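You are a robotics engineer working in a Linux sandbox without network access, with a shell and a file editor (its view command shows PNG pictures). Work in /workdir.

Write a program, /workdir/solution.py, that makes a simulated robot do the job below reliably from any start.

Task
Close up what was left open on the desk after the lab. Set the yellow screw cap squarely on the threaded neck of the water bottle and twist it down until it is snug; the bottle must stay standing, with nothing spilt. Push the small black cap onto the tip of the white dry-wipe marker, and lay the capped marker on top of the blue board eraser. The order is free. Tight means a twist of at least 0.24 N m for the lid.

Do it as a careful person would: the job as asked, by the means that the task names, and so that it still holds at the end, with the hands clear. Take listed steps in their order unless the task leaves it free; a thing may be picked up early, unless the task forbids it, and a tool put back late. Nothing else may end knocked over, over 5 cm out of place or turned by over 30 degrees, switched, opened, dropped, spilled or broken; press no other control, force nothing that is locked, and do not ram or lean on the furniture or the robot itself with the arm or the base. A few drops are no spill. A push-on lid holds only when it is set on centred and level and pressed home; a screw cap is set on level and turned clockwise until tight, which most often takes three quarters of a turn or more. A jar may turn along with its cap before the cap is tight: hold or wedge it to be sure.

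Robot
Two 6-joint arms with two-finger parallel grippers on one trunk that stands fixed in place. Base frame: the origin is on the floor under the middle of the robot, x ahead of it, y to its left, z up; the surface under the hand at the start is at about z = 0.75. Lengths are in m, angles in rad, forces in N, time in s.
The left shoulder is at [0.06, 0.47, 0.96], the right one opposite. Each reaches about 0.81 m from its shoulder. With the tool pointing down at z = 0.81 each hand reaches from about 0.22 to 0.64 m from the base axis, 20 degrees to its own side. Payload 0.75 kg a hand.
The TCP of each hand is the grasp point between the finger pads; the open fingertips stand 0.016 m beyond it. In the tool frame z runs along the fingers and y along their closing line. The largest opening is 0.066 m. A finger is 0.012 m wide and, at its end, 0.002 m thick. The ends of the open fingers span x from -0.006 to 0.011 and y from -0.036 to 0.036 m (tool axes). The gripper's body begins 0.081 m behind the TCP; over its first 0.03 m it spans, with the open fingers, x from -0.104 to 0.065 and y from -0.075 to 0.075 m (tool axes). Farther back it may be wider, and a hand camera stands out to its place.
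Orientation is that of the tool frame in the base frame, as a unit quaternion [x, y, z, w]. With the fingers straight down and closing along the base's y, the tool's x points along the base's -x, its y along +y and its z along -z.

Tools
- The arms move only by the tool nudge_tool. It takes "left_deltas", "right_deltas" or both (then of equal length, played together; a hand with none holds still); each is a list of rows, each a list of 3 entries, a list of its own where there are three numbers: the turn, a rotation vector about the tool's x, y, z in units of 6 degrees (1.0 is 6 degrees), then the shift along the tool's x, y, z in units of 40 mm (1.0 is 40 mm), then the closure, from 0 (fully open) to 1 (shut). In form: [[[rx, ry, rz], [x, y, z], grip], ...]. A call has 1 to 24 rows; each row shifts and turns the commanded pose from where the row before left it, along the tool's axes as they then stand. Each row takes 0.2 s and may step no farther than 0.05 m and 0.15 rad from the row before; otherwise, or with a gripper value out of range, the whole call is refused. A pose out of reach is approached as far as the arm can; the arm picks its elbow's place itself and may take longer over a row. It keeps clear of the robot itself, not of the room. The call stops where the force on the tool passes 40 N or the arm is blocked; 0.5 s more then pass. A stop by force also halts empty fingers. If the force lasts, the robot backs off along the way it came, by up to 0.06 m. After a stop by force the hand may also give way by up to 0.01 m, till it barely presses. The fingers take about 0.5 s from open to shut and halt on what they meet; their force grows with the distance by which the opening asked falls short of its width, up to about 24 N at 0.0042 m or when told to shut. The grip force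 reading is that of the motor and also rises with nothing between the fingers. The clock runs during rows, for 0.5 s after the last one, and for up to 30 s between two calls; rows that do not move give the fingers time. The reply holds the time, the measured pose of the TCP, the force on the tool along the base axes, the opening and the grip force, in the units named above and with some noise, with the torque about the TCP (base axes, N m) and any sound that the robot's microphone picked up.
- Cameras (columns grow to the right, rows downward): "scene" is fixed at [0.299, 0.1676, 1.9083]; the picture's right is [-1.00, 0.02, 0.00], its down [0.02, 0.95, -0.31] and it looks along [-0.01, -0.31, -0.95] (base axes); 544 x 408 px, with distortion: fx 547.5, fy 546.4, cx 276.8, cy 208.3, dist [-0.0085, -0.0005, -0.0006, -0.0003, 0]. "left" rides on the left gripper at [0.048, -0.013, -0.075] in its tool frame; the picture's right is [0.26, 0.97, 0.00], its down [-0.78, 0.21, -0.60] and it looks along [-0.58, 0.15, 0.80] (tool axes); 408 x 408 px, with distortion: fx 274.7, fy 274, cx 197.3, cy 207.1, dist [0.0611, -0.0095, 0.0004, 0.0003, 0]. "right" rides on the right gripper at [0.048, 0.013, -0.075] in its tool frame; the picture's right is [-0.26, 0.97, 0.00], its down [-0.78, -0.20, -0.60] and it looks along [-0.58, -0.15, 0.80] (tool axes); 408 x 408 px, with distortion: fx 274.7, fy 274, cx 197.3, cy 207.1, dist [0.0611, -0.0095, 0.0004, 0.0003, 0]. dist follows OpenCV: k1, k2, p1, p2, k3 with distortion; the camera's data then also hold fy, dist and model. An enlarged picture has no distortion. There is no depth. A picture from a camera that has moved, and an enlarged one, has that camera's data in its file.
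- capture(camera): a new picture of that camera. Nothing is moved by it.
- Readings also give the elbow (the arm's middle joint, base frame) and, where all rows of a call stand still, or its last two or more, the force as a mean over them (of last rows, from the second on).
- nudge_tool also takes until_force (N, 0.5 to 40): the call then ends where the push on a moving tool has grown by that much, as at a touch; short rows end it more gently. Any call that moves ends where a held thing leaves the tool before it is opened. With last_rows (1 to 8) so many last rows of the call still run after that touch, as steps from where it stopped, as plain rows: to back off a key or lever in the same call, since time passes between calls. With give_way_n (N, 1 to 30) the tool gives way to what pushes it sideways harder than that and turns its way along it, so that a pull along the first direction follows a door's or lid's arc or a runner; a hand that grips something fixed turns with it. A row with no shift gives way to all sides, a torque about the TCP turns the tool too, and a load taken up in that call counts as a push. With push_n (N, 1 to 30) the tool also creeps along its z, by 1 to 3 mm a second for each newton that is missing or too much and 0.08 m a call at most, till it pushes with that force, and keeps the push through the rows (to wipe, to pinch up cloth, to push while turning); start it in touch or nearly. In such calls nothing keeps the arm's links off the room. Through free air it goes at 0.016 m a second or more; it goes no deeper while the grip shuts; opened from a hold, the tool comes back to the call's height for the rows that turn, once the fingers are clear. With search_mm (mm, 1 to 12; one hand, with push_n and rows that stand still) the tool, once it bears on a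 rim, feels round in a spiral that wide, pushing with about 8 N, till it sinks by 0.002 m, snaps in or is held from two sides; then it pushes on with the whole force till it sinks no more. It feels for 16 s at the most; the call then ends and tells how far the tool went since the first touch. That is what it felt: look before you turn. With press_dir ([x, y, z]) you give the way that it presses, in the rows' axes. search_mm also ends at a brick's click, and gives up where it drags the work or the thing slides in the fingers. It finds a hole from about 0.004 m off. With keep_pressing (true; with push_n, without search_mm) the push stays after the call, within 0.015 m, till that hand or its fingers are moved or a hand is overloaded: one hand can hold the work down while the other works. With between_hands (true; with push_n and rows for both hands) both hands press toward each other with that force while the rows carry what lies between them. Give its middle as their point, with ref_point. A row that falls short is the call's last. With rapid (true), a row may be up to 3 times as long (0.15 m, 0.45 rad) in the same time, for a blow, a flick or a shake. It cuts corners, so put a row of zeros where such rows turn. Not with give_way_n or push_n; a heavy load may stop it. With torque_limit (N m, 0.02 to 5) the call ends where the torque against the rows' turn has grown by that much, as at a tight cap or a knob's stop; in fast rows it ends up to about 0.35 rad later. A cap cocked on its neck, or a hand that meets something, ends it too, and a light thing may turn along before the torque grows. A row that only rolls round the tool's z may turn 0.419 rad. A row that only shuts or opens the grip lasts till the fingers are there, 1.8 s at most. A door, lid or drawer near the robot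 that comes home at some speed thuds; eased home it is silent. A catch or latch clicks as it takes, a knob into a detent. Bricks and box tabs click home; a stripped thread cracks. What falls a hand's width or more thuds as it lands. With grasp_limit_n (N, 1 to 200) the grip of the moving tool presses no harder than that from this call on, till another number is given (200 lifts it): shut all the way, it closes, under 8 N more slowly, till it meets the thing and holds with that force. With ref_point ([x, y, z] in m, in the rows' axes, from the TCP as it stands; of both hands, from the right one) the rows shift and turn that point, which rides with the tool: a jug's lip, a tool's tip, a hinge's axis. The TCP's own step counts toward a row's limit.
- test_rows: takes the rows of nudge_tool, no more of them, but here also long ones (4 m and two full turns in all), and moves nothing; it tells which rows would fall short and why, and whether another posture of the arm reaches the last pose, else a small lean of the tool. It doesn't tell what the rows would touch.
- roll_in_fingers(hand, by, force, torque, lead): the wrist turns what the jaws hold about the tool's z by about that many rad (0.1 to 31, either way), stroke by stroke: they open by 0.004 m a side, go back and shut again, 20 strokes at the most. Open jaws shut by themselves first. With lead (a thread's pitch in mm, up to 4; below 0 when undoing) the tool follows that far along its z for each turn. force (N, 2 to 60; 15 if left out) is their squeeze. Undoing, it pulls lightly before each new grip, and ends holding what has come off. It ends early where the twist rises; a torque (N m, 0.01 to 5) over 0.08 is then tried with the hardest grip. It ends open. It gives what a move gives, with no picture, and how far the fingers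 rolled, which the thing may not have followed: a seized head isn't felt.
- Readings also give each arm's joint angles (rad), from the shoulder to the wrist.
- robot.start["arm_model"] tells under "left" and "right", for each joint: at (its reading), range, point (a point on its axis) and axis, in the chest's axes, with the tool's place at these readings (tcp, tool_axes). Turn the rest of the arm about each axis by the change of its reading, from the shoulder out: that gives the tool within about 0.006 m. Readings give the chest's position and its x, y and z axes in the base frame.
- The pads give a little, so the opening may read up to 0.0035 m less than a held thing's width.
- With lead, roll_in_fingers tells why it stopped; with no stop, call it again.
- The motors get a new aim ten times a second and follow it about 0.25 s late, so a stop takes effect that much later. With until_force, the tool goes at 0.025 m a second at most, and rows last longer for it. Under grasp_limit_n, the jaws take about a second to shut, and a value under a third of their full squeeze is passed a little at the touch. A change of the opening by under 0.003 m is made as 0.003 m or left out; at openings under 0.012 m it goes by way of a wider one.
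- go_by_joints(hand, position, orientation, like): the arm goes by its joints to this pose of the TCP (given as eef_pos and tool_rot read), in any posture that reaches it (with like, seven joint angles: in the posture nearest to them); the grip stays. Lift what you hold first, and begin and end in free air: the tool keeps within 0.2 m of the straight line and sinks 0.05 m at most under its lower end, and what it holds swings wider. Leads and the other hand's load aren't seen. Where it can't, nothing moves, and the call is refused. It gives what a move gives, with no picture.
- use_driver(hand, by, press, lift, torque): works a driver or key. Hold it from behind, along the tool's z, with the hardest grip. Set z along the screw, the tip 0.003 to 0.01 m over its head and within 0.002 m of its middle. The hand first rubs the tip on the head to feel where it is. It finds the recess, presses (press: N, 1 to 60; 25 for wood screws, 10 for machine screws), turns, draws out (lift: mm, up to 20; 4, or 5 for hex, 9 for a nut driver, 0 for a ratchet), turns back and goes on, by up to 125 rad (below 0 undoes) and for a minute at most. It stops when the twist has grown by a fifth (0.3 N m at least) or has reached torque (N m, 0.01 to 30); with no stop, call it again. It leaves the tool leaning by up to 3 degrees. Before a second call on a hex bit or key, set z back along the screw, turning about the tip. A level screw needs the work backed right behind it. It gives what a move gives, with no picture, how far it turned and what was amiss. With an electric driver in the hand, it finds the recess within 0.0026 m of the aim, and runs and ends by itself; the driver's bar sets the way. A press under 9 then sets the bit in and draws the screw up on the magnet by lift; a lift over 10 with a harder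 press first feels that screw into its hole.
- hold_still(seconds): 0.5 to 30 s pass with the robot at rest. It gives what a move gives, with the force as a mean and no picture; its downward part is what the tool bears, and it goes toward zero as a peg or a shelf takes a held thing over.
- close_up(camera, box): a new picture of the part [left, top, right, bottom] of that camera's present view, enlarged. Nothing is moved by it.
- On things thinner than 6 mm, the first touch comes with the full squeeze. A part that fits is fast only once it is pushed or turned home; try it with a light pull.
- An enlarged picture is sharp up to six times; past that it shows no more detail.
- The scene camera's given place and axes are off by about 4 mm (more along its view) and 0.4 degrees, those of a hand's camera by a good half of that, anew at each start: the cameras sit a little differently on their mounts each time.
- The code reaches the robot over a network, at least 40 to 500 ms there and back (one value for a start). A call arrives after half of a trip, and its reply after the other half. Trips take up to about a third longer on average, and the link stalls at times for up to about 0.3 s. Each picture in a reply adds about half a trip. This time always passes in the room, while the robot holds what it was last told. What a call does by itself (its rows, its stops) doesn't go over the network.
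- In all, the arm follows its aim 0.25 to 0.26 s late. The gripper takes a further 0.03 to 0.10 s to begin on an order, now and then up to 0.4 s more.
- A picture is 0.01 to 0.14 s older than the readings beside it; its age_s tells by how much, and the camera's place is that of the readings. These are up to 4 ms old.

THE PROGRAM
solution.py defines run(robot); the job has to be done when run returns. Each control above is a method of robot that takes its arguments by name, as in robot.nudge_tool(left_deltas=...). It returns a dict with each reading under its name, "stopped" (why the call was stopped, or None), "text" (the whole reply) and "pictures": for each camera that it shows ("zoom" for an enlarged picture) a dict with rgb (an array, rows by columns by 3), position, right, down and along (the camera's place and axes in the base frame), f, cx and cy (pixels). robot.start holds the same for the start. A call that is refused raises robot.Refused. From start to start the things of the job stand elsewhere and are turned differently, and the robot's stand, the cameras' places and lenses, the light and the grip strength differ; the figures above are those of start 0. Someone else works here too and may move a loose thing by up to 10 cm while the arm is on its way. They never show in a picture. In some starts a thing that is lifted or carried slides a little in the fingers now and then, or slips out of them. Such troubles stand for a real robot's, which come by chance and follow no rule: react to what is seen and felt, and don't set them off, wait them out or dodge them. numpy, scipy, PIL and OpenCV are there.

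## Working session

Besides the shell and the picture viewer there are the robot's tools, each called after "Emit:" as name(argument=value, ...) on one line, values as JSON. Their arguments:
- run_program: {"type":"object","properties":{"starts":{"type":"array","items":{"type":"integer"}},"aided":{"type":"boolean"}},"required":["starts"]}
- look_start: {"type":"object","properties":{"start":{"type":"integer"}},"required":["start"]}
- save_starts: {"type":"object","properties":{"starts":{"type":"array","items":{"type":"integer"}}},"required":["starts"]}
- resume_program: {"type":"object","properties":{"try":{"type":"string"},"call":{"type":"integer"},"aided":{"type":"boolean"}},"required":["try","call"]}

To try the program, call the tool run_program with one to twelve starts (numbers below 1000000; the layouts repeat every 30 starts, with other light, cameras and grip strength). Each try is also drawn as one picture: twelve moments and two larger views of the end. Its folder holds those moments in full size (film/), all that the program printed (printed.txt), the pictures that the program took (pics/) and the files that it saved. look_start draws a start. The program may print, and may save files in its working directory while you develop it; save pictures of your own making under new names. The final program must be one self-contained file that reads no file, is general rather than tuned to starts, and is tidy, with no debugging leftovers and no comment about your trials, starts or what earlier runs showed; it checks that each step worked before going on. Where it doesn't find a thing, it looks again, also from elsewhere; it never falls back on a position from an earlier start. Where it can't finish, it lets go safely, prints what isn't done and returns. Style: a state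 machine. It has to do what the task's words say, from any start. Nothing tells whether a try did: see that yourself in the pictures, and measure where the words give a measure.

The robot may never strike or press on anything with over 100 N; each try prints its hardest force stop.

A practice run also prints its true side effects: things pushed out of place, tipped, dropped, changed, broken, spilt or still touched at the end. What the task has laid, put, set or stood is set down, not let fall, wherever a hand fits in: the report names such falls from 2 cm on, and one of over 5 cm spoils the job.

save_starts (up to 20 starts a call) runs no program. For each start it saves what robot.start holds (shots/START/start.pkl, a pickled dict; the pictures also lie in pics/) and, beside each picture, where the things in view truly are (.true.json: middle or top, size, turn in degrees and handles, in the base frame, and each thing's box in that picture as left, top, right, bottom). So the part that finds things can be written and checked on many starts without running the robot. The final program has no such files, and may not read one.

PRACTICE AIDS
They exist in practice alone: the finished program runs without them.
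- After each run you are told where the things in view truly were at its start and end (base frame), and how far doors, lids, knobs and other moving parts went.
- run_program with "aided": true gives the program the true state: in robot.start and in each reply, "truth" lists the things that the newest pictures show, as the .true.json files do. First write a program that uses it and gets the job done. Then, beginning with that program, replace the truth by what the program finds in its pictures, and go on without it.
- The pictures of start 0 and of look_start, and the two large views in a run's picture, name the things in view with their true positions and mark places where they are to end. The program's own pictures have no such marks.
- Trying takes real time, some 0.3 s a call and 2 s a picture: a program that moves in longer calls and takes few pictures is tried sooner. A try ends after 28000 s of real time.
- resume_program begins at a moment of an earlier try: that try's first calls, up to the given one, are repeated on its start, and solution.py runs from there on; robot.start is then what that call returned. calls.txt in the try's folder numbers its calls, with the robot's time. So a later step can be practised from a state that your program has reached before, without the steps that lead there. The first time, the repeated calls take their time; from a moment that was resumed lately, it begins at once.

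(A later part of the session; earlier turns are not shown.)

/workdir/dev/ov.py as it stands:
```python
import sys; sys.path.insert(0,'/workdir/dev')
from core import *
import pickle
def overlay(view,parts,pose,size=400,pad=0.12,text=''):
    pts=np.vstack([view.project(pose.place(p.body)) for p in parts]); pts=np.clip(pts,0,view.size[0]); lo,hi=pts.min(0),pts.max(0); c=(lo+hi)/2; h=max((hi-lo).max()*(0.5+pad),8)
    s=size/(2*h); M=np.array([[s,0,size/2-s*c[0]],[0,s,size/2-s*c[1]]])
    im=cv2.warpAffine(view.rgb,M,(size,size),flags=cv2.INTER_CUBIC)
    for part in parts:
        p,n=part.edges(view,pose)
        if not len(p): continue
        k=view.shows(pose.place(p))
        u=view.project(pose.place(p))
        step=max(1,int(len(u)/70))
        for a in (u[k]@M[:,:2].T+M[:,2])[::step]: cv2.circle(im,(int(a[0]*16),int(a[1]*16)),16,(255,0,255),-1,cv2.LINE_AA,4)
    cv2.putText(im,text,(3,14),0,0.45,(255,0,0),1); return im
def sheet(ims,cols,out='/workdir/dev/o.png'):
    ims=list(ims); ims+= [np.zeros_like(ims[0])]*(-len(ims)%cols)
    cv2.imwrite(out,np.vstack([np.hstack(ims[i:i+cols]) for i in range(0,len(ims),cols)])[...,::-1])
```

```bash
cd /workdir; cat src/e_plan.py
```

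```text
# ------------------------------------------------------------------ planning

PADS = np.array([3.5, 0.0, 11.0]) * MM
BACK_OFF = 0.04
PLATFORM_TOP = 0.834


def hold(angle, spot, depth):
    """A thing's pose in the tool frame: its axis at `angle` from the fingers', the pads `spot` along it."""
    axes = rot_y(angle)
    return Pose([PADS[0], 0, depth] - spot * axes[:, 2], axes)


def top_hold(tips):
    """A hold from straight above, with the fingertips so high over the thing's foot."""
    return hold(np.pi, tips, FINGERTIP)


def side_holds(shape, degrees, spots):
    """Holds across a round thing that keep the fingertips off the desk while it lies."""
    reach = min(shape.radius, 9.5 * MM) - 2 * MM
    return [hold(a, spot, FINGERTIP - (reach - 5 * MM * abs(np.cos(a))) / abs(np.sin(a)))
            for a in np.array(degrees) * DEG for spot in spots]


def width_in(shape, held):
    """How wide the thing is between the pads."""
    return 2 * np.interp(held.local(PADS)[2], shape.heights, shape.radii)


def opening_for(shape, held):
    return min(width_in(shape, held) + 0.016, FULL_OPENING)


def is_bottle(shape):
    return shape in (BOTTLE, CLOSED_BOTTLE)


def lift_for(shape):
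    return 0.009 if is_bottle(shape) else 0.045


def tool_for(pose, held, closing):
    """The tool pose that has a round thing at `pose`, with the fingers closing about along `closing`."""
    return Pose(pose.p, frame(pose.axis, closing)) @ Pose(held.p, frame(held.axis, [0, 1, 0])).inverse()


def tools_for(pose, held):
    if abs(pose.axis[2]) > 0.9:
        lines = [heading(a) for a in np.arange(0, 2 * np.pi, np.pi / 12)]
    else:
        lines = [pose.R[:, 0], -pose.R[:, 0]]
    return [tool for tool in (tool_for(pose, held, line) for line in lines) if tool.axis[2] < -0.1]


def backed(tool, distance=BACK_OFF):
    return tool.moved(-distance * tool.axis)


def raised(tool, distance):
    return tool.moved(distance * UP)


Grasp = namedtuple("Grasp", "held tool ease")
Transfer = namedtuple("Transfer", "thing grasp goal tool support")


class Room:
    """What stands where, and which poses and ways of the arms keep clear of it."""

    def __init__(self, things):
        self.things = things
        self.bare, self.platform_edge = None, 0.19
        self.other_arm = None
        self.patience, self.last_detour = 0, []
        self.random = np.random.default_rng(0)

    @contextmanager
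    def supposing(self, thing, pose):
        actual, thing.pose = thing.pose, pose
        try:
            yield
        finally:
            thing.pose = actual

    def mind(self, arm, tool):
        """Takes the arm that does not move, at this tool pose, as an obstacle."""
        points = arm.bulk(joints_for(arm.shoulder, tool), tool, FULL_OPENING)[0]
        skin = points[-10:, None] + 0.04 * np.vstack([np.eye(3), -np.eye(3)])
        self.other_arm = cKDTree(np.vstack([points, skin.reshape(-1, 3)]))

    def placed(self):
        return [thing for thing in self.things if thing.pose is not None]

    def unblocked(self, view, thing, support=None):
        """The view, with the other things marked that stand in front of this one."""
        def distance(other):
            return np.linalg.norm(other.middle - view.pose.p)

        return without(view, [other for other in self.placed()
                              if other is not support and distance(other) < distance(thing)])

    def find_platform(self, views):
        """Measures where the edge of the robot's own platform lies on the desk map."""
        rim = Outline(box(30, 130, 0, 0), grey_edge, 0.06,
                      lambda points, eye: (points[:, 0] > 0.0299) & (np.abs(points[:, 1]) < 0.129))
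        fit = fit_outline(views, [rim], lambda x: Pose([0.147 + x[0], -0.34, PLATFORM_TOP]), [0.05], 0.02)
        if fit.holds(0.1, 0.6):
            self.platform_edge = fit.pose.p[0] + 0.034

    def map_bare_desk(self, views):
        """Notes for each place how far the bare desk top reaches around it; the job's things don't count."""
        bare = Grid.votes(views, lambda rgb, wood: is_wood(rgb), DESK_Z) > 0.4
        for thing in self.placed():
            bare |= (thing.gap(Grid.points(DESK_Z + 5 * MM)) < 0.012).reshape(bare.shape)
        bare = shrink(grow(bare, 7), 7)
        self.bare = cv2.distanceTransform(bare.astype(np.uint8), cv2.DIST_L2, 5) * Grid.CELL

    def spots(self, thing, needed, ample, near):
        """Places on the desk with `needed` room around them; roomy ones (up to `ample`) and near ones first."""
        points = Grid.points(DESK_Z + 5 * MM).reshape(*Grid.SIZE[::-1], 3)[::8, ::8].reshape(-1, 3)
        with self.supposing(thing, None):
            room = np.minimum(Grid.read(self.bare, points), self.gap(points, arms=False))
        merit = np.minimum(room, ample) - 0.1 * np.linalg.norm(near[:2] - points[:, :2], axis=1)
        return [points[k] for k in np.argsort(-merit) if room[k] >= needed]

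    def gap(self, points, support=None, arms=True):
        """The distance of points from the things, the robot's platform, and the rim of the working space."""
        x, y, z = points.T
        gaps = [corner_gap(x - self.platform_edge, z - PLATFORM_TOP), corner_gap(y + 0.495, z - 0.94),
                np.minimum(0.67 - x - y, 1.14 - x + y) / np.sqrt(2)]
        gaps += [thing.gap(points) for thing in self.placed() if thing is not support]
        if arms and self.other_arm is not None:
            gaps.append(self.other_arm.query(points, distance_upper_bound=0.09)[0] - 0.012)
        return np.min(gaps, 0)

    @staticmethod
    def posture(arm, tool):
        """Joint angles for a tool pose if the arm takes it with ease, else None."""
        q = joints_for(arm.shoulder, tool)
        if q is None or np.any(q < JOINT_LOW + 0.14) or np.any(q > JOINT_HIGH - 0.14):
            return None
        return q if q[2] > 0.86 and q[4] > 0.26 and abs(q[3]) < 2.45 else None

    def clearance(self, arm, tool, opening, load=None, support=None, q=None):
        """How much more room than needed the arm and its load (points in the tool frame) have."""
        q = self.posture(arm, tool) if q is None else q
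        if q is None:
            return -1.0
        points, beside, above = arm.bulk(q, tool, opening)
        low = points[:, 2] - DESK_Z if support is None else np.minimum(points[:, 2] - DESK_Z, support.gap(points))
        spare, headroom = np.min(self.gap(points, support) - beside), np.min(low - above)
        if load is not None:
            carried = tool.place(load)
            spare = min(spare, np.min(self.gap(carried, support)) - 5 * MM)
            headroom = min(headroom, carried[:, 2].min() - DESK_Z + 3 * MM)
            if Grid.read(self.bare, carried.mean(0))[0] <= 0:
                headroom = min(headroom, -2 * MM)
        return spare if headroom >= 0 else min(spare, headroom)

    def ease(self, arm, thing, held, tool, support=None):
        """How well the hand can take the thing, or leave it, at this tool pose; None if it cannot."""
        q, opening = self.posture(arm, tool), opening_for(thing.shape, held)
        if q is None:
            return None
        with self.supposing(thing, tool @ held):
            if any(self.clearance(arm, backed(tool, d), opening, None, support) < 0 for d in (0, 0.02, BACK_OFF)):
                return None
        with self.supposing(thing, None):
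            spare = min(self.clearance(arm, raised(tool, d), opening, held.place(thing.shape.points), support)
                        for d in (0, lift_for(thing.shape)))
        if spare < 0:
            return None
        return min(spare, 0.02) / 0.02 + min(q[4], 0.7) + min(q[2], 1.1) - 0.1 * abs(q[3]) - 0.03 * abs(q[5])

    def grasps(self, arm, thing, holds, support=None, allowed=None):
        """The ways to take a thing while the hand's camera looks down on it, the easiest first."""
        found = []
        for rank, held in enumerate(holds):
            for tool in tools_for(thing.pose, held):
                if (tool @ arm.camera).axis[2] < -0.3 and (allowed is None or allowed(tool)):
                    ease = self.ease(arm, thing, held, tool, support)
                    if ease is not None:
                        found.append(Grasp(held, tool, ease - 0.03 * rank))
        return sorted(found, key=lambda grasp: -grasp.ease)

    def transfer(self, arm, thing, grasps, goals, support=None, then=None):
        """A way to move the thing to the first of the goals from which `then` is possible; or None."""
        lift = lift_for(thing.shape)
        for goal in goals if grasps else []:
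            self.patience -= 1
            if self.patience < 0:
                break
            options = []
            for grasp, tool in self.pairings(thing, grasps, goal):
                ease = self.ease(arm, thing, grasp.held, tool, support)
                if ease is not None:
                    options.append((grasp.ease + ease - 0.1 * effort(arm, grasp.tool, tool), grasp, tool))
            with self.supposing(thing, goal):
                if not options or (then is not None and not then()):
                    continue
            for _, grasp, tool in sorted(options, key=lambda option: -option[0])[:3]:
                with self.supposing(thing, None):
                    if self.route(arm, raised(grasp.tool, lift), raised(tool, lift), width_in(thing.shape, grasp.held),
                                  grasp.held.place(thing.shape.points), 120, is_bottle(thing.shape)):
                        return Transfer(thing, grasp, goal, tool, support)
        return None

    @staticmethod
    def pairings(thing, grasps, goal):
        """Grasps, each with a tool pose that has the thing at the goal. The bottle is never turned."""
        if is_bottle(thing.shape):
            return [(grasp, grasp.tool.moved(goal.p - thing.pose.p)) for grasp in grasps[:6]]
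        return [(grasp, tool) for grasp in grasps[:14] for tool in tools_for(goal, grasp.held)]

    def is_clear(self, arm, legs, start, goal, opening, load, margin):
        """Whether a way is clear; the margin is reached only at some distance from its ends."""
        poses = [pose for leg in legs for pose in leg]
        slack = min(0.0, self.clearance(arm, start, opening, load, q=joints_for(arm.shoulder, start)))
        for index in self.random.permutation(len(poses)):
            pose = poses[index]
            q = joints_for(arm.shoulder, pose)
            if q is None or q[2] < 0.78 or q[4] < 0.2 or np.any(q < JOINT_LOW + 0.1) or np.any(q > JOINT_HIGH - 0.1):
                return False
            gone, left = (np.linalg.norm(pose.gap_to(end) * [1, 1, 1, 0.1, 0.1, 0.1]) for end in (start, goal))
            if self.clearance(arm, pose, opening, load, q=q) < min(margin, 0.2 * left, 0.2 * gone + slack) - 1e-4:
                return False
        return True

    def detours(self, arm, start, goal, tries, level):
        """Lists of waypoints, from plain and low ones to wide and, unless `level`, high ones.

        Level ways are narrow and hard to find, so the last one found is tried again, there and back.
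        """
        direct = leg_between(arm, start, goal)
        top = max(start.p[2], goal.p[2])
        yield []
        for attempt in range(tries if direct else 0):
            wide, high = 0.02 + 0.002 * (attempt % 55), 0 if level else 0.003 * max(0, min(attempt - 40, 100))
            if level and self.last_detour and attempt % 200 < 2:
                points = [raised(pose, top - pose.p[2]) for pose in self.last_detour[::-1 if attempt % 2 else 1]]
            elif attempt % 4 == 0 and top + high > min(start.p[2], goal.p[2]) + 0.02:
                points = [raised(end, top + high - end.p[2]) for end in (start, goal)]
                points = [pose.moved(flat(arm.shoulder - pose.p) * self.random.uniform(0, wide)) for pose in points]
            else:
                picks = sorted(self.random.integers(len(direct), size=1 + attempt % 2))
                points = [direct[k].moved(flat(self.random.normal(0, wide, 3)) + UP * self.random.uniform(
                    0, top + high - direct[k].p[2] + 1e-6), UP * self.random.normal(0, 6 * wide)) for k in picks]
            yield points

    def route(self, arm, start, goal, opening, load=None, tries=800, level=False):
        """A clear way between two tool poses as a list of legs, or None."""
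        for attempt, points in enumerate(self.detours(arm, start, goal, tries, level)):
            stops = [start, *points, goal]
            legs = [leg_between(arm, first, second) for first, second in zip(stops, stops[1:])]
            if all(legs) and self.is_clear(arm, legs, start, goal, opening, load, 8 * MM if attempt < 200 else 2 * MM):
                self.last_detour = points if level else self.last_detour
                return legs
        return None


def effort(arm, first, second):
    return np.abs(joints_for(arm.shoulder, first) - joints_for(arm.shoulder, second)).sum()


def leg_between(arm, first, second):
    """Tool poses on a straight line, turned as they are when the joints go evenly."""
    q0, q1 = joints_for(arm.shoulder, first), joints_for(arm.shoulder, second)
    if q0 is None or q1 is None:
        return []
    count = int(max(np.linalg.norm(second.p - first.p) / 0.025, np.linalg.norm(q1 - q0) / 0.13)) + 1
    return [Pose(first.p + t * (second.p - first.p), chain(arm.shoulder, q0 + t * (q1 - q0))[0].R)
            for t in np.arange(1, count + 1) / count]
```

```bash
cd /workdir; cat src/c_arm.py
```

```text
# ---------------------------------------------------------------------- arms

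FULL_OPENING = 0.066
POSE_WEIGHT = np.diag([1, 1, 1, 0.07, 0.07, 0.07])
FINGERTIP = 0.016
CAMERA_SEAT = {
    "left": Pose([0.048, -0.013, -0.075], [[0.2566, -0.7762, -0.5759], [0.9665, 0.2061, 0.1529],
                                           [0.0, -0.5958, 0.8031]]),
    "right": Pose([0.048, 0.013, -0.075], [[-0.2566, -0.7762, -0.5759], [0.9665, -0.2061, -0.1529],
                                           [0.0, -0.5958, 0.8031]]),
}
FINGER = np.array([(-72, -20, 22, 5, 26), (-46, -28, 33, 5, 26), (-10, -9, 17, 2, 13), (16, -1.3, 8.8, 0, 2)]) * MM
HAND_BOXES = np.array([(-22, 20, -75, 75, -96, -72), (20, 64, -25, 25, -90, -66), (-35, 20, -25, 25, -130, -95),
                       (-104, -40, -25, 25, -135, -98), (-24, 24, -30, 30, -200, -130)]) * MM


def finger_shape(side, opening):
    """Points on one finger in the tool frame, from its sections (z, x from, x to, y from, y to)."""
    points = []
    for z in np.r_[-72, -59, -46, -34, -22, -10, -1, 8, 16] * MM:
        x0, x1, y0, y1 = (np.interp(z, FINGER[:, 0], FINGER[:, k]) for k in range(1, 5))
        points += [[x, side * (opening / 2 + y), z] for x in np.linspace(x0, x1, 4) for y in (y0, y1)]
    return np.array(points)


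@lru_cache(maxsize=None)
def hand_shape(opening_mm):
    """Points on the hand; the room that each needs beside things, and above what it works on."""
    points = [finger_shape(side, opening_mm * MM) for side in (-1, 1)]
    for limits in HAND_BOXES.reshape(-1, 3, 2):
        steps = [np.linspace(low, high, int((high - low) / 0.016) + 2) for low, high in limits]
        grid = np.stack(np.meshgrid(*steps), -1).reshape(-1, 3)
        points.append(grid[np.any(np.isclose(grid, limits[:, 0]) | np.isclose(grid, limits[:, 1]), 1)])
    points = np.vstack(points)
    height = FINGERTIP - points[:, 2]
    return points, np.interp(height, [0, 0.08], [3 * MM, 8 * MM]), np.interp(height, [0, 0.08], [MM, 8 * MM])


class ArmModel:
    """Learns from located pictures where the tool truly is for given joint readings.

    The unknowns are the frame's shift and turn, the joints' zero errors, their sag under the
    arm's weight, and a small error of the tool frame.
    """

    SPREAD = np.r_[[0.008] * 3, [0.008] * 3, [0.015] * 3, [0.04] * 3, 0.002, 0.002, 0.02, 0.02,
                   [0.001] * 3, [0.005] * 3]
    NOISE = np.diag(np.r_[[0.35 * MM] * 3, [0.1 * DEG] * 3] ** 2)

    def __init__(self, shoulder):
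        self.shoulder = shoulder
        self.x, self.covariance = np.zeros(len(self.SPREAD)), np.diag(self.SPREAD ** 2)
        self.last_q, self.last_rest = np.zeros(6), np.zeros(6)

    def smooth(self, q, x):
        tool, points, axes = chain(self.shoulder, q)
        masses = np.array([(points[1] + points[2]) / 2, (points[2] + points[3]) / 2,
                           points[3] + 0.08 * tool.axis])
        true_q = q + x[6:12]
        for joint, first, give in zip((1, 2, 3, 4), (0, 1, 2, 2), x[12:16]):
            lever = (masses[first:] - points[joint]).sum(0)
            true_q[joint] += give * 8.0 * (lever[0] * axes[joint, 1] - lever[1] * axes[joint, 0])
        pose = chain(self.shoulder, true_q)[0] @ Pose(x[16:19], turn(x[19:22]))
        middle, frame_turn = np.array([0.4, -0.2, DESK_Z]), turn(x[3:6])
        return Pose(middle + x[:3] + frame_turn @ (pose.p - middle), frame_turn @ pose.R)

    def tool(self, q):
        rest = self.last_rest * np.exp(-np.sum((q - self.last_q) ** 2) / 0.6 ** 2)
        return self.smooth(q, self.x).moved(rest[:3], rest[3:])

    def joints(self, tool):
        """The joint readings at which the tool truly stands at this pose, or None."""
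        q = joints_for(self.shoulder, tool)
        if q is None:
            return None
        for _ in range(6):
            gap = self.tool(q).gap_to(tool)
            if np.abs(gap).max() < 1e-4:
                break
            q = q + damped_step(jacobian(self.shoulder, q), gap, 0.004)
        return q

    def learn(self, q, tool, covariance):
        """Takes in a measured tool pose, unless it contradicts all that is known."""
        expected = self.smooth(q, self.x)
        slopes = np.array([expected.gap_to(self.smooth(q, self.x + 1e-4 * e)) / 1e-4
                           for e in np.eye(len(self.x))]).T
        spread = slopes @ self.covariance @ slopes.T + self.NOISE + covariance
        surprise = expected.gap_to(tool)
        if surprise @ np.linalg.solve(spread + 60 * self.NOISE, surprise) > 40:
            return False
        gain = self.covariance @ slopes.T @ np.linalg.inv(spread)
        self.x = self.x + gain @ surprise
        self.covariance = self.covariance - gain @ slopes @ self.covariance
        rest = self.smooth(q, self.x).gap_to(tool)
        self.last_q, self.last_rest = q, 4 * self.NOISE @ np.linalg.solve(4 * self.NOISE + covariance, rest)
        return True


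def damped_step(slopes, gap, damping):
    weight = np.r_[1, 1, 1, 0.2, 0.2, 0.2]
    a = slopes * weight[:, None]
    return np.linalg.solve(a.T @ a + damping ** 2 * np.eye(6), a.T @ (gap * weight))


class Arm:
    """One arm, moved in true coordinates, with its joints' friction made up for."""

    LEAD = np.array([[-2, -33, -6, -1, -6, -4], [2, 3, 2, 4, 2, 3]]) * 1e-3
    STIFFNESS = np.array([100.0, 280.0, 240.0, 15.0, 37.0, 10.0])

    def __init__(self, robot, side, desk):
        self.robot, self.side, self.desk = robot, side, desk
        start, model = robot.start, robot.start["arm_model"][side]
        self.shoulder = np.array(start["chest position"]).round(2) + model["point"][1]
        self.signs = np.ones(6) if model["axis"][0][2] > 0 else np.array([-1, 1, 1, -1, 1, -1.0])
        self.model = ArmModel(self.shoulder)
        self.camera, self.first_view = CAMERA_SEAT[side], View(start["pictures"][side])
        self.lead = self.LEAD.copy()
        self.closure, self.seated = 0.0, False
        self.sightings, self.doubted = [], []
        self.weight, self.heard = 0.0, ""
        self.read(start)
        self.command = self.q.copy()
        self.sent = chain(self.shoulder, self.q)[0]
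        self.load = np.zeros(6)

    def read(self, reply):
        self.heard += str(reply.get("heard", ""))
        degrees = np.round(np.array(reply[self.side + "_joint angles"])[[0, 1, 3, 4, 5, 6]] / DEG, 1)
        rough = degrees * DEG * self.signs
        self.measured = Pose(reply[self.side + "_eef_pos"],
                             Rotation.from_quat(reply[self.side + "_tool_rot"]).as_matrix())
        trust = np.r_[[6.0] * 3, [0.55] * 3]
        slopes = jacobian(self.shoulder, rough) * trust[:, None]
        gap = chain(self.shoulder, rough)[0].gap_to(self.measured) * trust
        self.q = rough + np.linalg.solve(slopes.T @ slopes + np.eye(6), slopes.T @ gap)
        self.opening = reply[self.side + "_width"]
        self.twist = -np.dot(reply[self.side + "_wrist_torque"], self.measured.axis)

    @property
    def pose(self):
        return self.model.tool(self.q)

    def reset_command(self):
        self.command, self.sent, self.load = self.q.copy(), self.measured, np.zeros(6)

    def rows_to(self, commands):
        rows = []
        for q in commands:
            goal = chain(self.shoulder, q)[0]
            gap = self.sent.gap_to(goal)
            count = int(max(np.linalg.norm(gap[:3]) / 0.048, np.linalg.norm(gap[3:]) / 0.145)) + 1
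            for left in range(count, 0, -1):
                following = self.sent.toward(goal, 1 / left)
                step = self.sent.inverse() @ following
                rows.append([(turn_of(step.R) / (6 * DEG)).tolist(), (step.p / 0.04).tolist(), self.closure])
                self.sent = following
            self.command = q
        return rows

    def still(self, count):
        return [[[0, 0, 0], [0, 0, 0], self.closure]] * count

    def play(self, rows, **options):
        for first in range(0, len(rows), 24):
            reply = self.robot.nudge_tool(**{self.side + "_deltas": rows[first:first + 24]}, **options)
            self.read(reply)
            if reply["stopped"] or "out of reach" in reply["text"]:
                self.reset_command()
                raise Setback(f"the {self.side} arm was stopped: {reply['stopped'] or 'out of reach'}")

    def strain(self, q, push):
        """How far the joints give when the tool bears down with so many newtons."""
        return -jacobian(self.shoulder, q)[2] * (push - self.weight) / self.STIFFNESS

    def follow(self, path):
        """Moves through joint angles in free air, and learns the shoulder's friction on the way."""
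        offset = np.clip(self.command - self.q - self.load, *self.lead)
        previous, commands = self.q, []
        for q in path:
            moves = np.abs(q - previous) > 1.5e-3
            offset = np.where(moves, np.where(q > previous, self.lead[1], self.lead[0]), offset)
            previous, self.load = np.where(moves, q, previous), self.strain(q, 0)
            commands.append(q + offset + self.load)
        last_step = path[-1][1] - (path[-2] if len(path) > 1 else self.q)[1]
        self.play(self.rows_to(commands) + self.still(1))
        if abs(last_step) > 4e-3 and not self.weight:
            way = int(last_step > 0)
            seen = np.clip(self.command[1] - self.q[1] - self.LEAD[way, 1], -0.015, 0.015) + self.LEAD[way, 1]
            self.lead[way, 1] += 0.4 * (seen - self.lead[way, 1])

    def joints(self, tool):
        q = self.model.joints(tool)
        if q is None or np.any(q < JOINT_LOW + 0.02) or np.any(q > JOINT_HIGH - 0.02):
            raise Setback(f"the {self.side} arm cannot reach a pose")
        return q

    def move(self, goal, step=0.02):
        """Moves straight to a tool pose."""
        start = self.pose
        count = int(np.linalg.norm(start.gap_to(goal) * [1, 1, 1, 0.25, 0.25, 0.25]) / step) + 1
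        self.follow([self.joints(start.toward(goal, (index + 1) / count)) for index in range(count)])

    def dip(self, depth):
        """Lowers the tool by the shoulder alone, which disturbs its place least."""
        command = self.command.copy()
        command[1] = self.q[1] - depth / jacobian(self.shoulder, self.q)[2, 1] + self.lead[1, 1] + self.load[1]
        self.play(self.rows_to([(self.command + command) / 2, command]) + self.still(1))

    def bear(self, goal, push):
        """Bears down with about so many newtons, at any height, and steers toward the rest of the goal."""
        q = self.joints(goal.moved(UP * (self.pose.p[2] - goal.p[2])))
        load = self.strain(q, push)
        command = self.command + 0.6 * (q - self.q) + load - self.load
        command[1], command[5], self.load = self.q[1] + self.lead[1, 1] + load[1], q[5], load
        self.play(self.rows_to([(self.command + command) / 2, command]) + self.still(2))

    def relax(self):
        """Takes the strain out of the joints, so that the hand stays where it is when it lets go."""
        self.load = np.zeros(6)
        self.play(self.rows_to([self.q + self.lead.mean(0)]) + self.still(1))

    def settle(self, goal, within, weight=POSE_WEIGHT, tries=12):
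        """Trims the pose until its weighted gap to the goal is within so much."""
        for attempt in range(tries):
            gap = weight @ self.pose.gap_to(goal)
            if np.linalg.norm(gap) < within * (1 + attempt / tries):
                return True
            slopes = weight @ jacobian(self.shoulder, self.q)
            offset = self.command[1] - self.q[1] - self.load[1]
            for reluctance in (0.02, 0.25):
                damping = np.diag([0.02, reluctance, 0.02, 0.01, 0.01, 0.01]) ** 2
                step = np.linalg.solve(slopes.T @ slopes + damping, slopes.T @ gap)
                slack = self.lead[int(step[1] > 0), 1] - offset
                if abs(slack) < 0.015:
                    break
            else:
                step[1] = step[1] + slack / 0.7 if abs(step[1]) > 1.5e-3 else 0
            self.play(self.rows_to([self.command + 0.7 * step]) + self.still(1))
        return False

    def hover(self, goal, height, within, point=(0, 0, 0), tries=12):
        """Comes to rest about so far above the goal, where a dip takes this point of the tool to its place."""
        arc = jacobian(self.shoulder, self.joints(goal))[:, 1]
        arc = arc / arc[2]
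        weight = POSE_WEIGHT @ lever(goal.R @ point) @ (np.eye(6) - np.outer(arc, np.eye(6)[2]))
        above = goal.moved(height * arc[:3], height * arc[3:])
        for attempt in range(tries):
            gap = self.pose.gap_to(above)
            if np.linalg.norm(weight @ gap) > 6 * MM or not -4 * MM < gap[2] < height - 1.5 * MM:
                self.move(above, 0.005)
                continue
            if np.linalg.norm(weight @ gap) < within * (1 + attempt / tries):
                return True
            slopes = np.vstack([weight, 0.07 * np.eye(6)[2]]) @ jacobian(self.shoulder, self.q) * [1, 0, 1, 1, 1, 1]
            wanted = np.r_[weight @ gap, 0.07 * gap[2]]
            step = np.linalg.solve(slopes.T @ slopes + 0.01 ** 2 * np.eye(6), slopes.T @ wanted)
            command = self.command + 0.7 * step
            command[1] = self.q[1] + self.lead[:, 1].mean() + self.load[1]
            self.play(self.rows_to([command]) + self.still(1))
        return False

    def grip(self, opening, limit=200):
        closure = float(np.clip(1 - opening / FULL_OPENING, 0, 1))
        if closure != self.closure:
            self.closure = closure
            self.play(self.still(3), grasp_limit_n=limit)

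    def picture(self, around=None, width=None):
        """A picture of this hand's camera, placed by the model; enlarged around a point if given."""
        whole = self.preview(self.pose)
        size = np.array(whole.size)
        window = np.r_[0, 0, size]
        if around is not None:
            half = np.clip(width / 2 / whole.pixel_size(around), size[0] / 12, size[0] / 2)
            middle = np.clip(whole.project(around), half, size - half)
            window = np.r_[middle - half, middle + half]
        view = View(self.robot.close_up(camera=self.side, box=[int(v) for v in window])["pictures"]["zoom"])
        view.pose = whole.pose
        return view

    def preview(self, tool):
        """The camera's field of view at a tool pose, with the fingers in it."""
        view = copy.copy(self.first_view)
        view.pose = tool @ self.camera
        self.hide_fingers(view)
        return view

    def hide_fingers(self, view):
        tool = view.pose @ self.camera.inverse()
        for side in (-1, 1):
            view.hide(tool.place(finger_shape(side, self.opening)), int(1 + view.K[0, 0] / 200))

    def look(self, around=None, width=None):
        """Takes a picture. A whole picture also finds the hand's true pose on the desk map."""
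        view = self.picture(around, width)
        if around is None and not self.seated and self.opening > FULL_OPENING - MM:
            self.seat_camera(view)
        self.hide_fingers(view)
        if around is None:
            covariance = self.desk.locate(view)
            if covariance is None or not self.take_in(self.q, view.pose, covariance):
                view.pose = self.pose @ self.camera
            if len(self.doubted) > max(1, min(len(self.sightings), 3)):
                self.relearn(self.doubted)
        return view

    def take_in(self, q, camera, covariance):
        """Lets the model learn from a located picture; tells whether it fits what the model knew."""
        tool = camera @ self.camera.inverse()
        carry = lever(tool.p - camera.p)
        fits = self.model.learn(q, tool, carry @ covariance @ carry.T)
        if fits:
            self.sightings.append((q, camera, covariance))
        self.doubted = [] if fits else self.doubted + [(q, camera, covariance)]
        return fits

    def relearn(self, sightings):
        self.model, self.sightings, self.doubted = ArmModel(self.shoulder), [], []
        for sighting in sightings:
            self.take_in(*sighting)

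    def seat_camera(self, view):
        """Finds how the camera truly sits on the hand, from the open fingertips in its picture."""
        view.pose = self.camera
        far = np.sign(-self.camera.p[1])
        parts = []
        for side, (inner, outer) in ((far, (-4.6, 13.9)), (-far, (-2.5, 14.9))):
            corners = [(-1.2, 16), (8.8, 16), (outer, 0), (inner, 0)]
            body = np.array([[x * MM, side * self.opening / 2, z * MM] for x, z in corners])
            parts.append(Outline(body, black_edge, 0.12, lambda points, eye: points[:, 2] > 2 * MM))
        fit = fit_outline([view], parts, lambda x: Pose(x[:3], turn(x[3:])),
                          np.r_[[4 * MM] * 3, [0.1 * DEG] * 3], 7 * MM)
        if fit.holds(0.9, 0.85):
            self.camera, self.seated = fit.pose.inverse() @ self.camera, True
            self.relearn(self.sightings)
        view.pose = self.pose @ self.camera

    def bulk(self, q, tool, opening):
        """Points on the hand and forearm, with the room that each needs beside things and above the desk."""
        points, beside, above = hand_shape(round(opening / MM))
        elbow = self.shoulder + rot_z(q[0]) @ rot_y(q[1]) @ UPPER_ARM
        forearm = np.linspace(tool.p - HAND * tool.axis, elbow, 10)
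        return np.vstack([tool.place(points), forearm]), np.r_[beside, [0.05] * 10], np.r_[above, [0.05] * 10]
```

```bash
cd /workdir; ls runs/032_start45 runs/032_start45/film | head -40; cat dev/h.py; cat dev/devsol.sh; cat dev/trk.py; sed -n 1,60p dev/sm.py
```

```text
runs/032_start45:
calls.txt
cases.pkl
desk.pkl
film
film.png
fits0.png
fits1.png
fits2.png
fits3.png
log.pkl
out.txt
pics
printed.txt
snap_0.pkl
snap_141.pkl
snap_159.pkl
snap_188.pkl
snap_208.pkl
snap_21.pkl
snap_227.pkl
snap_241.pkl
snap_266.pkl
snap_287.pkl
snap_299.pkl
snap_331.pkl
snap_350.pkl
snap_362.pkl
snap_387.pkl
snap_400.pkl
snap_412.pkl
snap_438.pkl
snap_459.pkl
snap_471.pkl
snap_521.pkl
snap_542.pkl
snap_56.pkl
snap_562.pkl
snap_581.pkl
snap_6.pkl
import sys; sys.path.insert(0,'/workdir/dev')
import contextlib, traceback, time, pickle, os, glob
import core
from core import *
import ov
np.set_printoptions(precision=2,suppress=True,linewidth=220)
def angle_between(a, b): return float(np.arctan2(np.linalg.norm(np.cross(a, b)), np.dot(a, b)))
SHAPES={n:v for n,v in vars(core).items() if isinstance(v,Shape)}
class Rec:
    def __init__(s,robot,start=None,base=0):
        s.r=robot; s.start=start or robot.start; s.log=[('start',{},s.start)]; s.Refused=robot.Refused; s.base=base; s.T={}; s.time=0; s.last=s.start
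    def __getattr__(s,n):
        f=getattr(s.r,n)
        def g(**k):
            r=f(**k); s.log.append((n,k,r)); s.time=r.get('time',s.time)
            if 'right_force' in r: s.last=r
            if 'truth' in r and r.get('pictures'): s.T={**s.T,**{t['name']:dict(t,call=s.n) for t in r['truth']}}
            x=extra(r) if n not in('close_up','capture') else []
            if x or r.get('stopped'): print('      !',s.n,r.get('stopped'),x)
            return r
        return g
    @property
    def n(s): return s.base+len(s.log)-1
    def save(s): pickle.dump(s.log,open('log.pkl','wb'))
def extra(r):
    return [l for l in r['text'].split('\n') if not l.startswith(('left_','right_','chest','time','left joints','right joints','stops so far'))]
class P(pickle.Pickler):
    def persistent_id(s,o):
        if isinstance(o,Rec): return 'robot'
        if isinstance(o,DeskMap): return 'desk'
        if isinstance(o,Shape): return next(n for n,v in SHAPES.items() if v is o)
def load(path,robot):
    desk=pickle.load(open(os.path.dirname(path)+'/desk.pkl','rb'))
    class U(pickle.Unpickler):
        def persistent_load(s,i): return robot if i=='robot' else desk if i=='desk' else SHAPES[i]
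    return U(open(path,'rb')).load()
def snapshot(job,state):
    r=job.robot
    if not os.path.exists('desk.pkl') and job.desk.wood.any(): pickle.dump(job.desk,open('desk.pkl','wb'))
    P(open(f'snap_{r.n}.pkl','wb')).dump((vars(job),state.__name__,r.start))
FITS=[]; CASES=[]
def light(v):
    w=copy.copy(v); w.hidden=np.packbits(v.hidden); return w
def heavy(w):
    v=copy.copy(w); v.hidden=np.unpackbits(w.hidden)[:w.size[0]*w.size[1]].reshape(w.size[::-1])>0; return v
def cases(run):
    C=pickle.load(open(sorted(glob.glob(f'/workdir/runs/{run}*/cases.pkl'),key=len)[0],'rb'))
    for c in C: c['views']=[heavy(v) for v in c['views']]
    return C
def watch(robot):
    f0=core.fit_outline
    def fit(views,parts,pose_of,spread,search):
        f=f0(views,parts,pose_of,spread,search)
        if len(views)==1:
            FITS.append(ov.overlay(views[0],parts,f.pose,240,text=f'{robot.n} {f.in_sight:.2f} {f.agreed:.2f}'))
            fr=sys._getframe(1).f_locals
            if 'shape' in fr and len(CASES)<400: CASES.append(dict(call=robot.n,kind=sys._getframe(1).f_code.co_name,shape=next(n for n,v in SHAPES.items() if v is fr['shape']),views=[light(v) for v in views],guess=pose_of(np.zeros(len(spread))),search=search,fit=f,tool=fr.get('tool'),truth=dict(robot.T)))
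            g=pose_of(np.zeros(len(spread))).gap_to(f.pose)
            print('      fit',robot.n,sys._getframe(1).f_code.co_name,g[:3]*1e3,g[3:]/DEG,'%.2f %.2f'%(f.in_sight,f.agreed))
        return f
    core.fit_outline=fit
    def wrapm(cls,name,after):
        f=getattr(cls,name)
        def g(s,*a,**k):
            n=robot.n; r=f(s,*a,**k); after(s,r,n,*a,**k); return r
        setattr(cls,name,g)
    def aft_settle(s,r,n,goal,*a,**k): show(s,goal,f'      settle {r} in {robot.n-n}')
    wrapm(Arm,'settle',aft_settle)
    wrapm(Arm,'hover',lambda s,r,n,goal,*a,**k: show(s,goal,f'      hover {r} in {robot.n-n}'))
    def aft_take(s,r,n,q,camera,cov):
        if not r: print('      rejected sighting')
    wrapm(Arm,'take_in',aft_take)
    b0=Thing.bareness
    def bareness(s,view):
        b=b0(s,view)
        if b>(0.1 if s.shape is ERASER else 0.7): print('      bare',robot.n,s.name,'%.2f'%b,'scene' if view.pose.p[2]>1.4 else 'hand')
        return b
    Thing.bareness=bareness
    l0=Arm.look
    def look(s,around=None,width=None):
        b=s.pose; n=len(s.sightings); v=l0(s,around,width); v.located=len(s.sightings)!=n
        if around is None: g=b.gap_to(s.pose); print('      look',robot.n,s.side,v.located,g[:3]*1e3,g[3:]/DEG)
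        return v
    Arm.look=look
    wrapm(Arm,'grip',lambda s,r,n,o,*a,**k: o==0 and print('      grip',robot.n,s.opening,robot.last[s.side+'_finger_force']))
def desc(arm,t):
    q=joints_for(arm.shoulder,t); return 'p%s lean%.0f az%.0f q%s'%(t.p.round(3).tolist(),angle_between(t.axis,-UP)/DEG,azimuth(t.axis)/DEG,q[2:].round(1))
def show(A,goal=None,tag=''):
    r=A.robot.last; s=A.side
    e='' if goal is None else f"err {goal.gap_to(A.pose)[:3]*1e3} {goal.gap_to(A.pose)[3:]/DEG}"
    print(tag,A.robot.n,e,'F',r[s+'_force'],'T',r[s+'_wrist_torque'],'w',r[s+'_width'])
NAMES={'marker':'dry-wipe marker','marker cap':'marker cap','screw cap':'lid','bottle':'water bottle','eraser':'board eraser'}
def tr(robot,*names,cam=None):
    if cam: robot.capture(camera=cam)
    for n in names or NAMES:
        t=robot.T.get(NAMES[n])
        if t: print('      truth',n,t['centre'],'yaw',t['yaw'],'tilt',t['tilt'],t['foot_top_z'],'' if t['call']==robot.n else 'OLD')
def harness(cls=Job,resume=None,state=None,until=None,steps=45):
    def run(robot):
        robot=Rec(robot); t0=time.time()
        with open('out.txt','w',buffering=1) as f, contextlib.redirect_stdout(f):
            try:
                watch(robot)
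                if resume:
                    d,name,robot.start=load('/workdir/runs/%s/snap_%d.pkl'%resume,robot); robot.base=resume[1]
                    job=cls.__new__(cls); vars(job).update(d); st=getattr(job,state or name)
                else: job=cls(robot); st=job.start
                for i in range(steps):
                    if st is None: break
                    if st.__name__!='decide': print('==',st.__name__,'call',robot.n,'t',robot.time,'real %.0f'%(time.time()-t0)); snapshot(job,st)
                    if st.__name__==until: break
                    st=job.step(st)
                print('== end call',robot.n,'t',robot.time,'real %.0f'%(time.time()-t0))
            except Exception: traceback.print_exc(file=f)
            finally:
                robot.save(); pickle.dump(CASES,open('cases.pkl','wb'))
                for k in range(0,len(FITS),35): ov.sheet(FITS[k:k+35],7,f'fits{k//35}.png')
    return run
def short(P): return '%s tilt %.1f az %.0f'%(P.p*1e3,angle_between(P.axis,UP)/DEG,azimuth(P.axis)/DEG)
class Verbose(Job):
    def carry_out(self):
        print('  ',self.plan.thing.name,'pick',desc(self.right,self.plan.grasp.tool),'| put',desc(self.right,self.plan.tool))
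        super().carry_out()
    def let_go(self):
        t=self.carried; super().let_go(); tr(self.robot,t.name,cam='right' if self.robot.T else None); t.pose and print('      believed',t.middle*1e3)
    def sight_in_hand(self,*a):
        b=self.held; r=super().sight_in_hand(*a); m=UP*self.carried.shape.length/2
        print('      in hand',r,'moved',(self.held.place(m)-b.place(m))*1e3,turn_of(self.held.R@b.R.T)/DEG,'middle',short(self.right.pose@self.held@Pose(m))); tr(self.robot,self.carried.name)
        return r
    def look_around(self):
        super().look_around()
        CASES.append(dict(call=self.robot.n,kind='survey',shape=None,views=[light(v) for v in self.views],truth=dict(self.robot.T),found={t.name:t.pose for t in self.room.things}))
        print('      platform',self.room.platform_edge)
        for t in self.room.things: print('      found',t.name,None if t.pose is None else short(t.pose@Pose(UP*t.shape.length/2)))
#!/bin/bash
bash /workdir/dev/build.sh; printf "import sys; sys.path.insert(0,'/workdir/dev')\nfrom h import *\nrun=harness(Verbose,steps=90)\n" > /workdir/solution.py
import sys,pickle,glob,numpy as np
run,name,lo,hi=sys.argv[1],sys.argv[2],int(sys.argv[3]),int(sys.argv[4])
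L=pickle.load(open(glob.glob(f'/workdir/runs/{run}*/log.pkl')[0],'rb')); last=None; t=0
for i in range(lo,min(hi+1,len(L))):
    n,k,r=L[i]; t=r.get('time',t)
    if r.get('pictures'):
        T={x['name']:x for x in r.get('truth',[])}
        s=[(m,T[m]['centre'],T[m]['yaw'],T[m]['tilt']) for m in name.split(',') if m in T]
        if s and s!=last: print(i,t,s); last=s
import glob,sys,re,pickle
for d in sorted(glob.glob(f'/workdir/runs/{sys.argv[1]}*'),key=lambda d:int(d.split('start')[1])):
    L=open(d+'/out.txt').read().split('\n'); out=[]; last=''
    for l in L:
        m=re.match(r'== (\w+) call (\d+)',l)
        if m:
            if m[1] not in('start','recover'): out.append(f'{m[1]}@{m[2]}')
        elif l and not l.startswith(' ') or l.startswith('  File') : out.append('['+l.strip()[:110]+']')
        elif l.strip().startswith('!') and 'snap' not in l: out.append('{'+l.strip()[:90]+'}')
        elif l.strip().startswith('bare') and 'eraser 0.[12]' not in l and not re.search(r'eraser 0\.[12]',l): out.append('<'+l.strip()+'>')
    print('##',d.split('/')[-1],' '.join(out))
```

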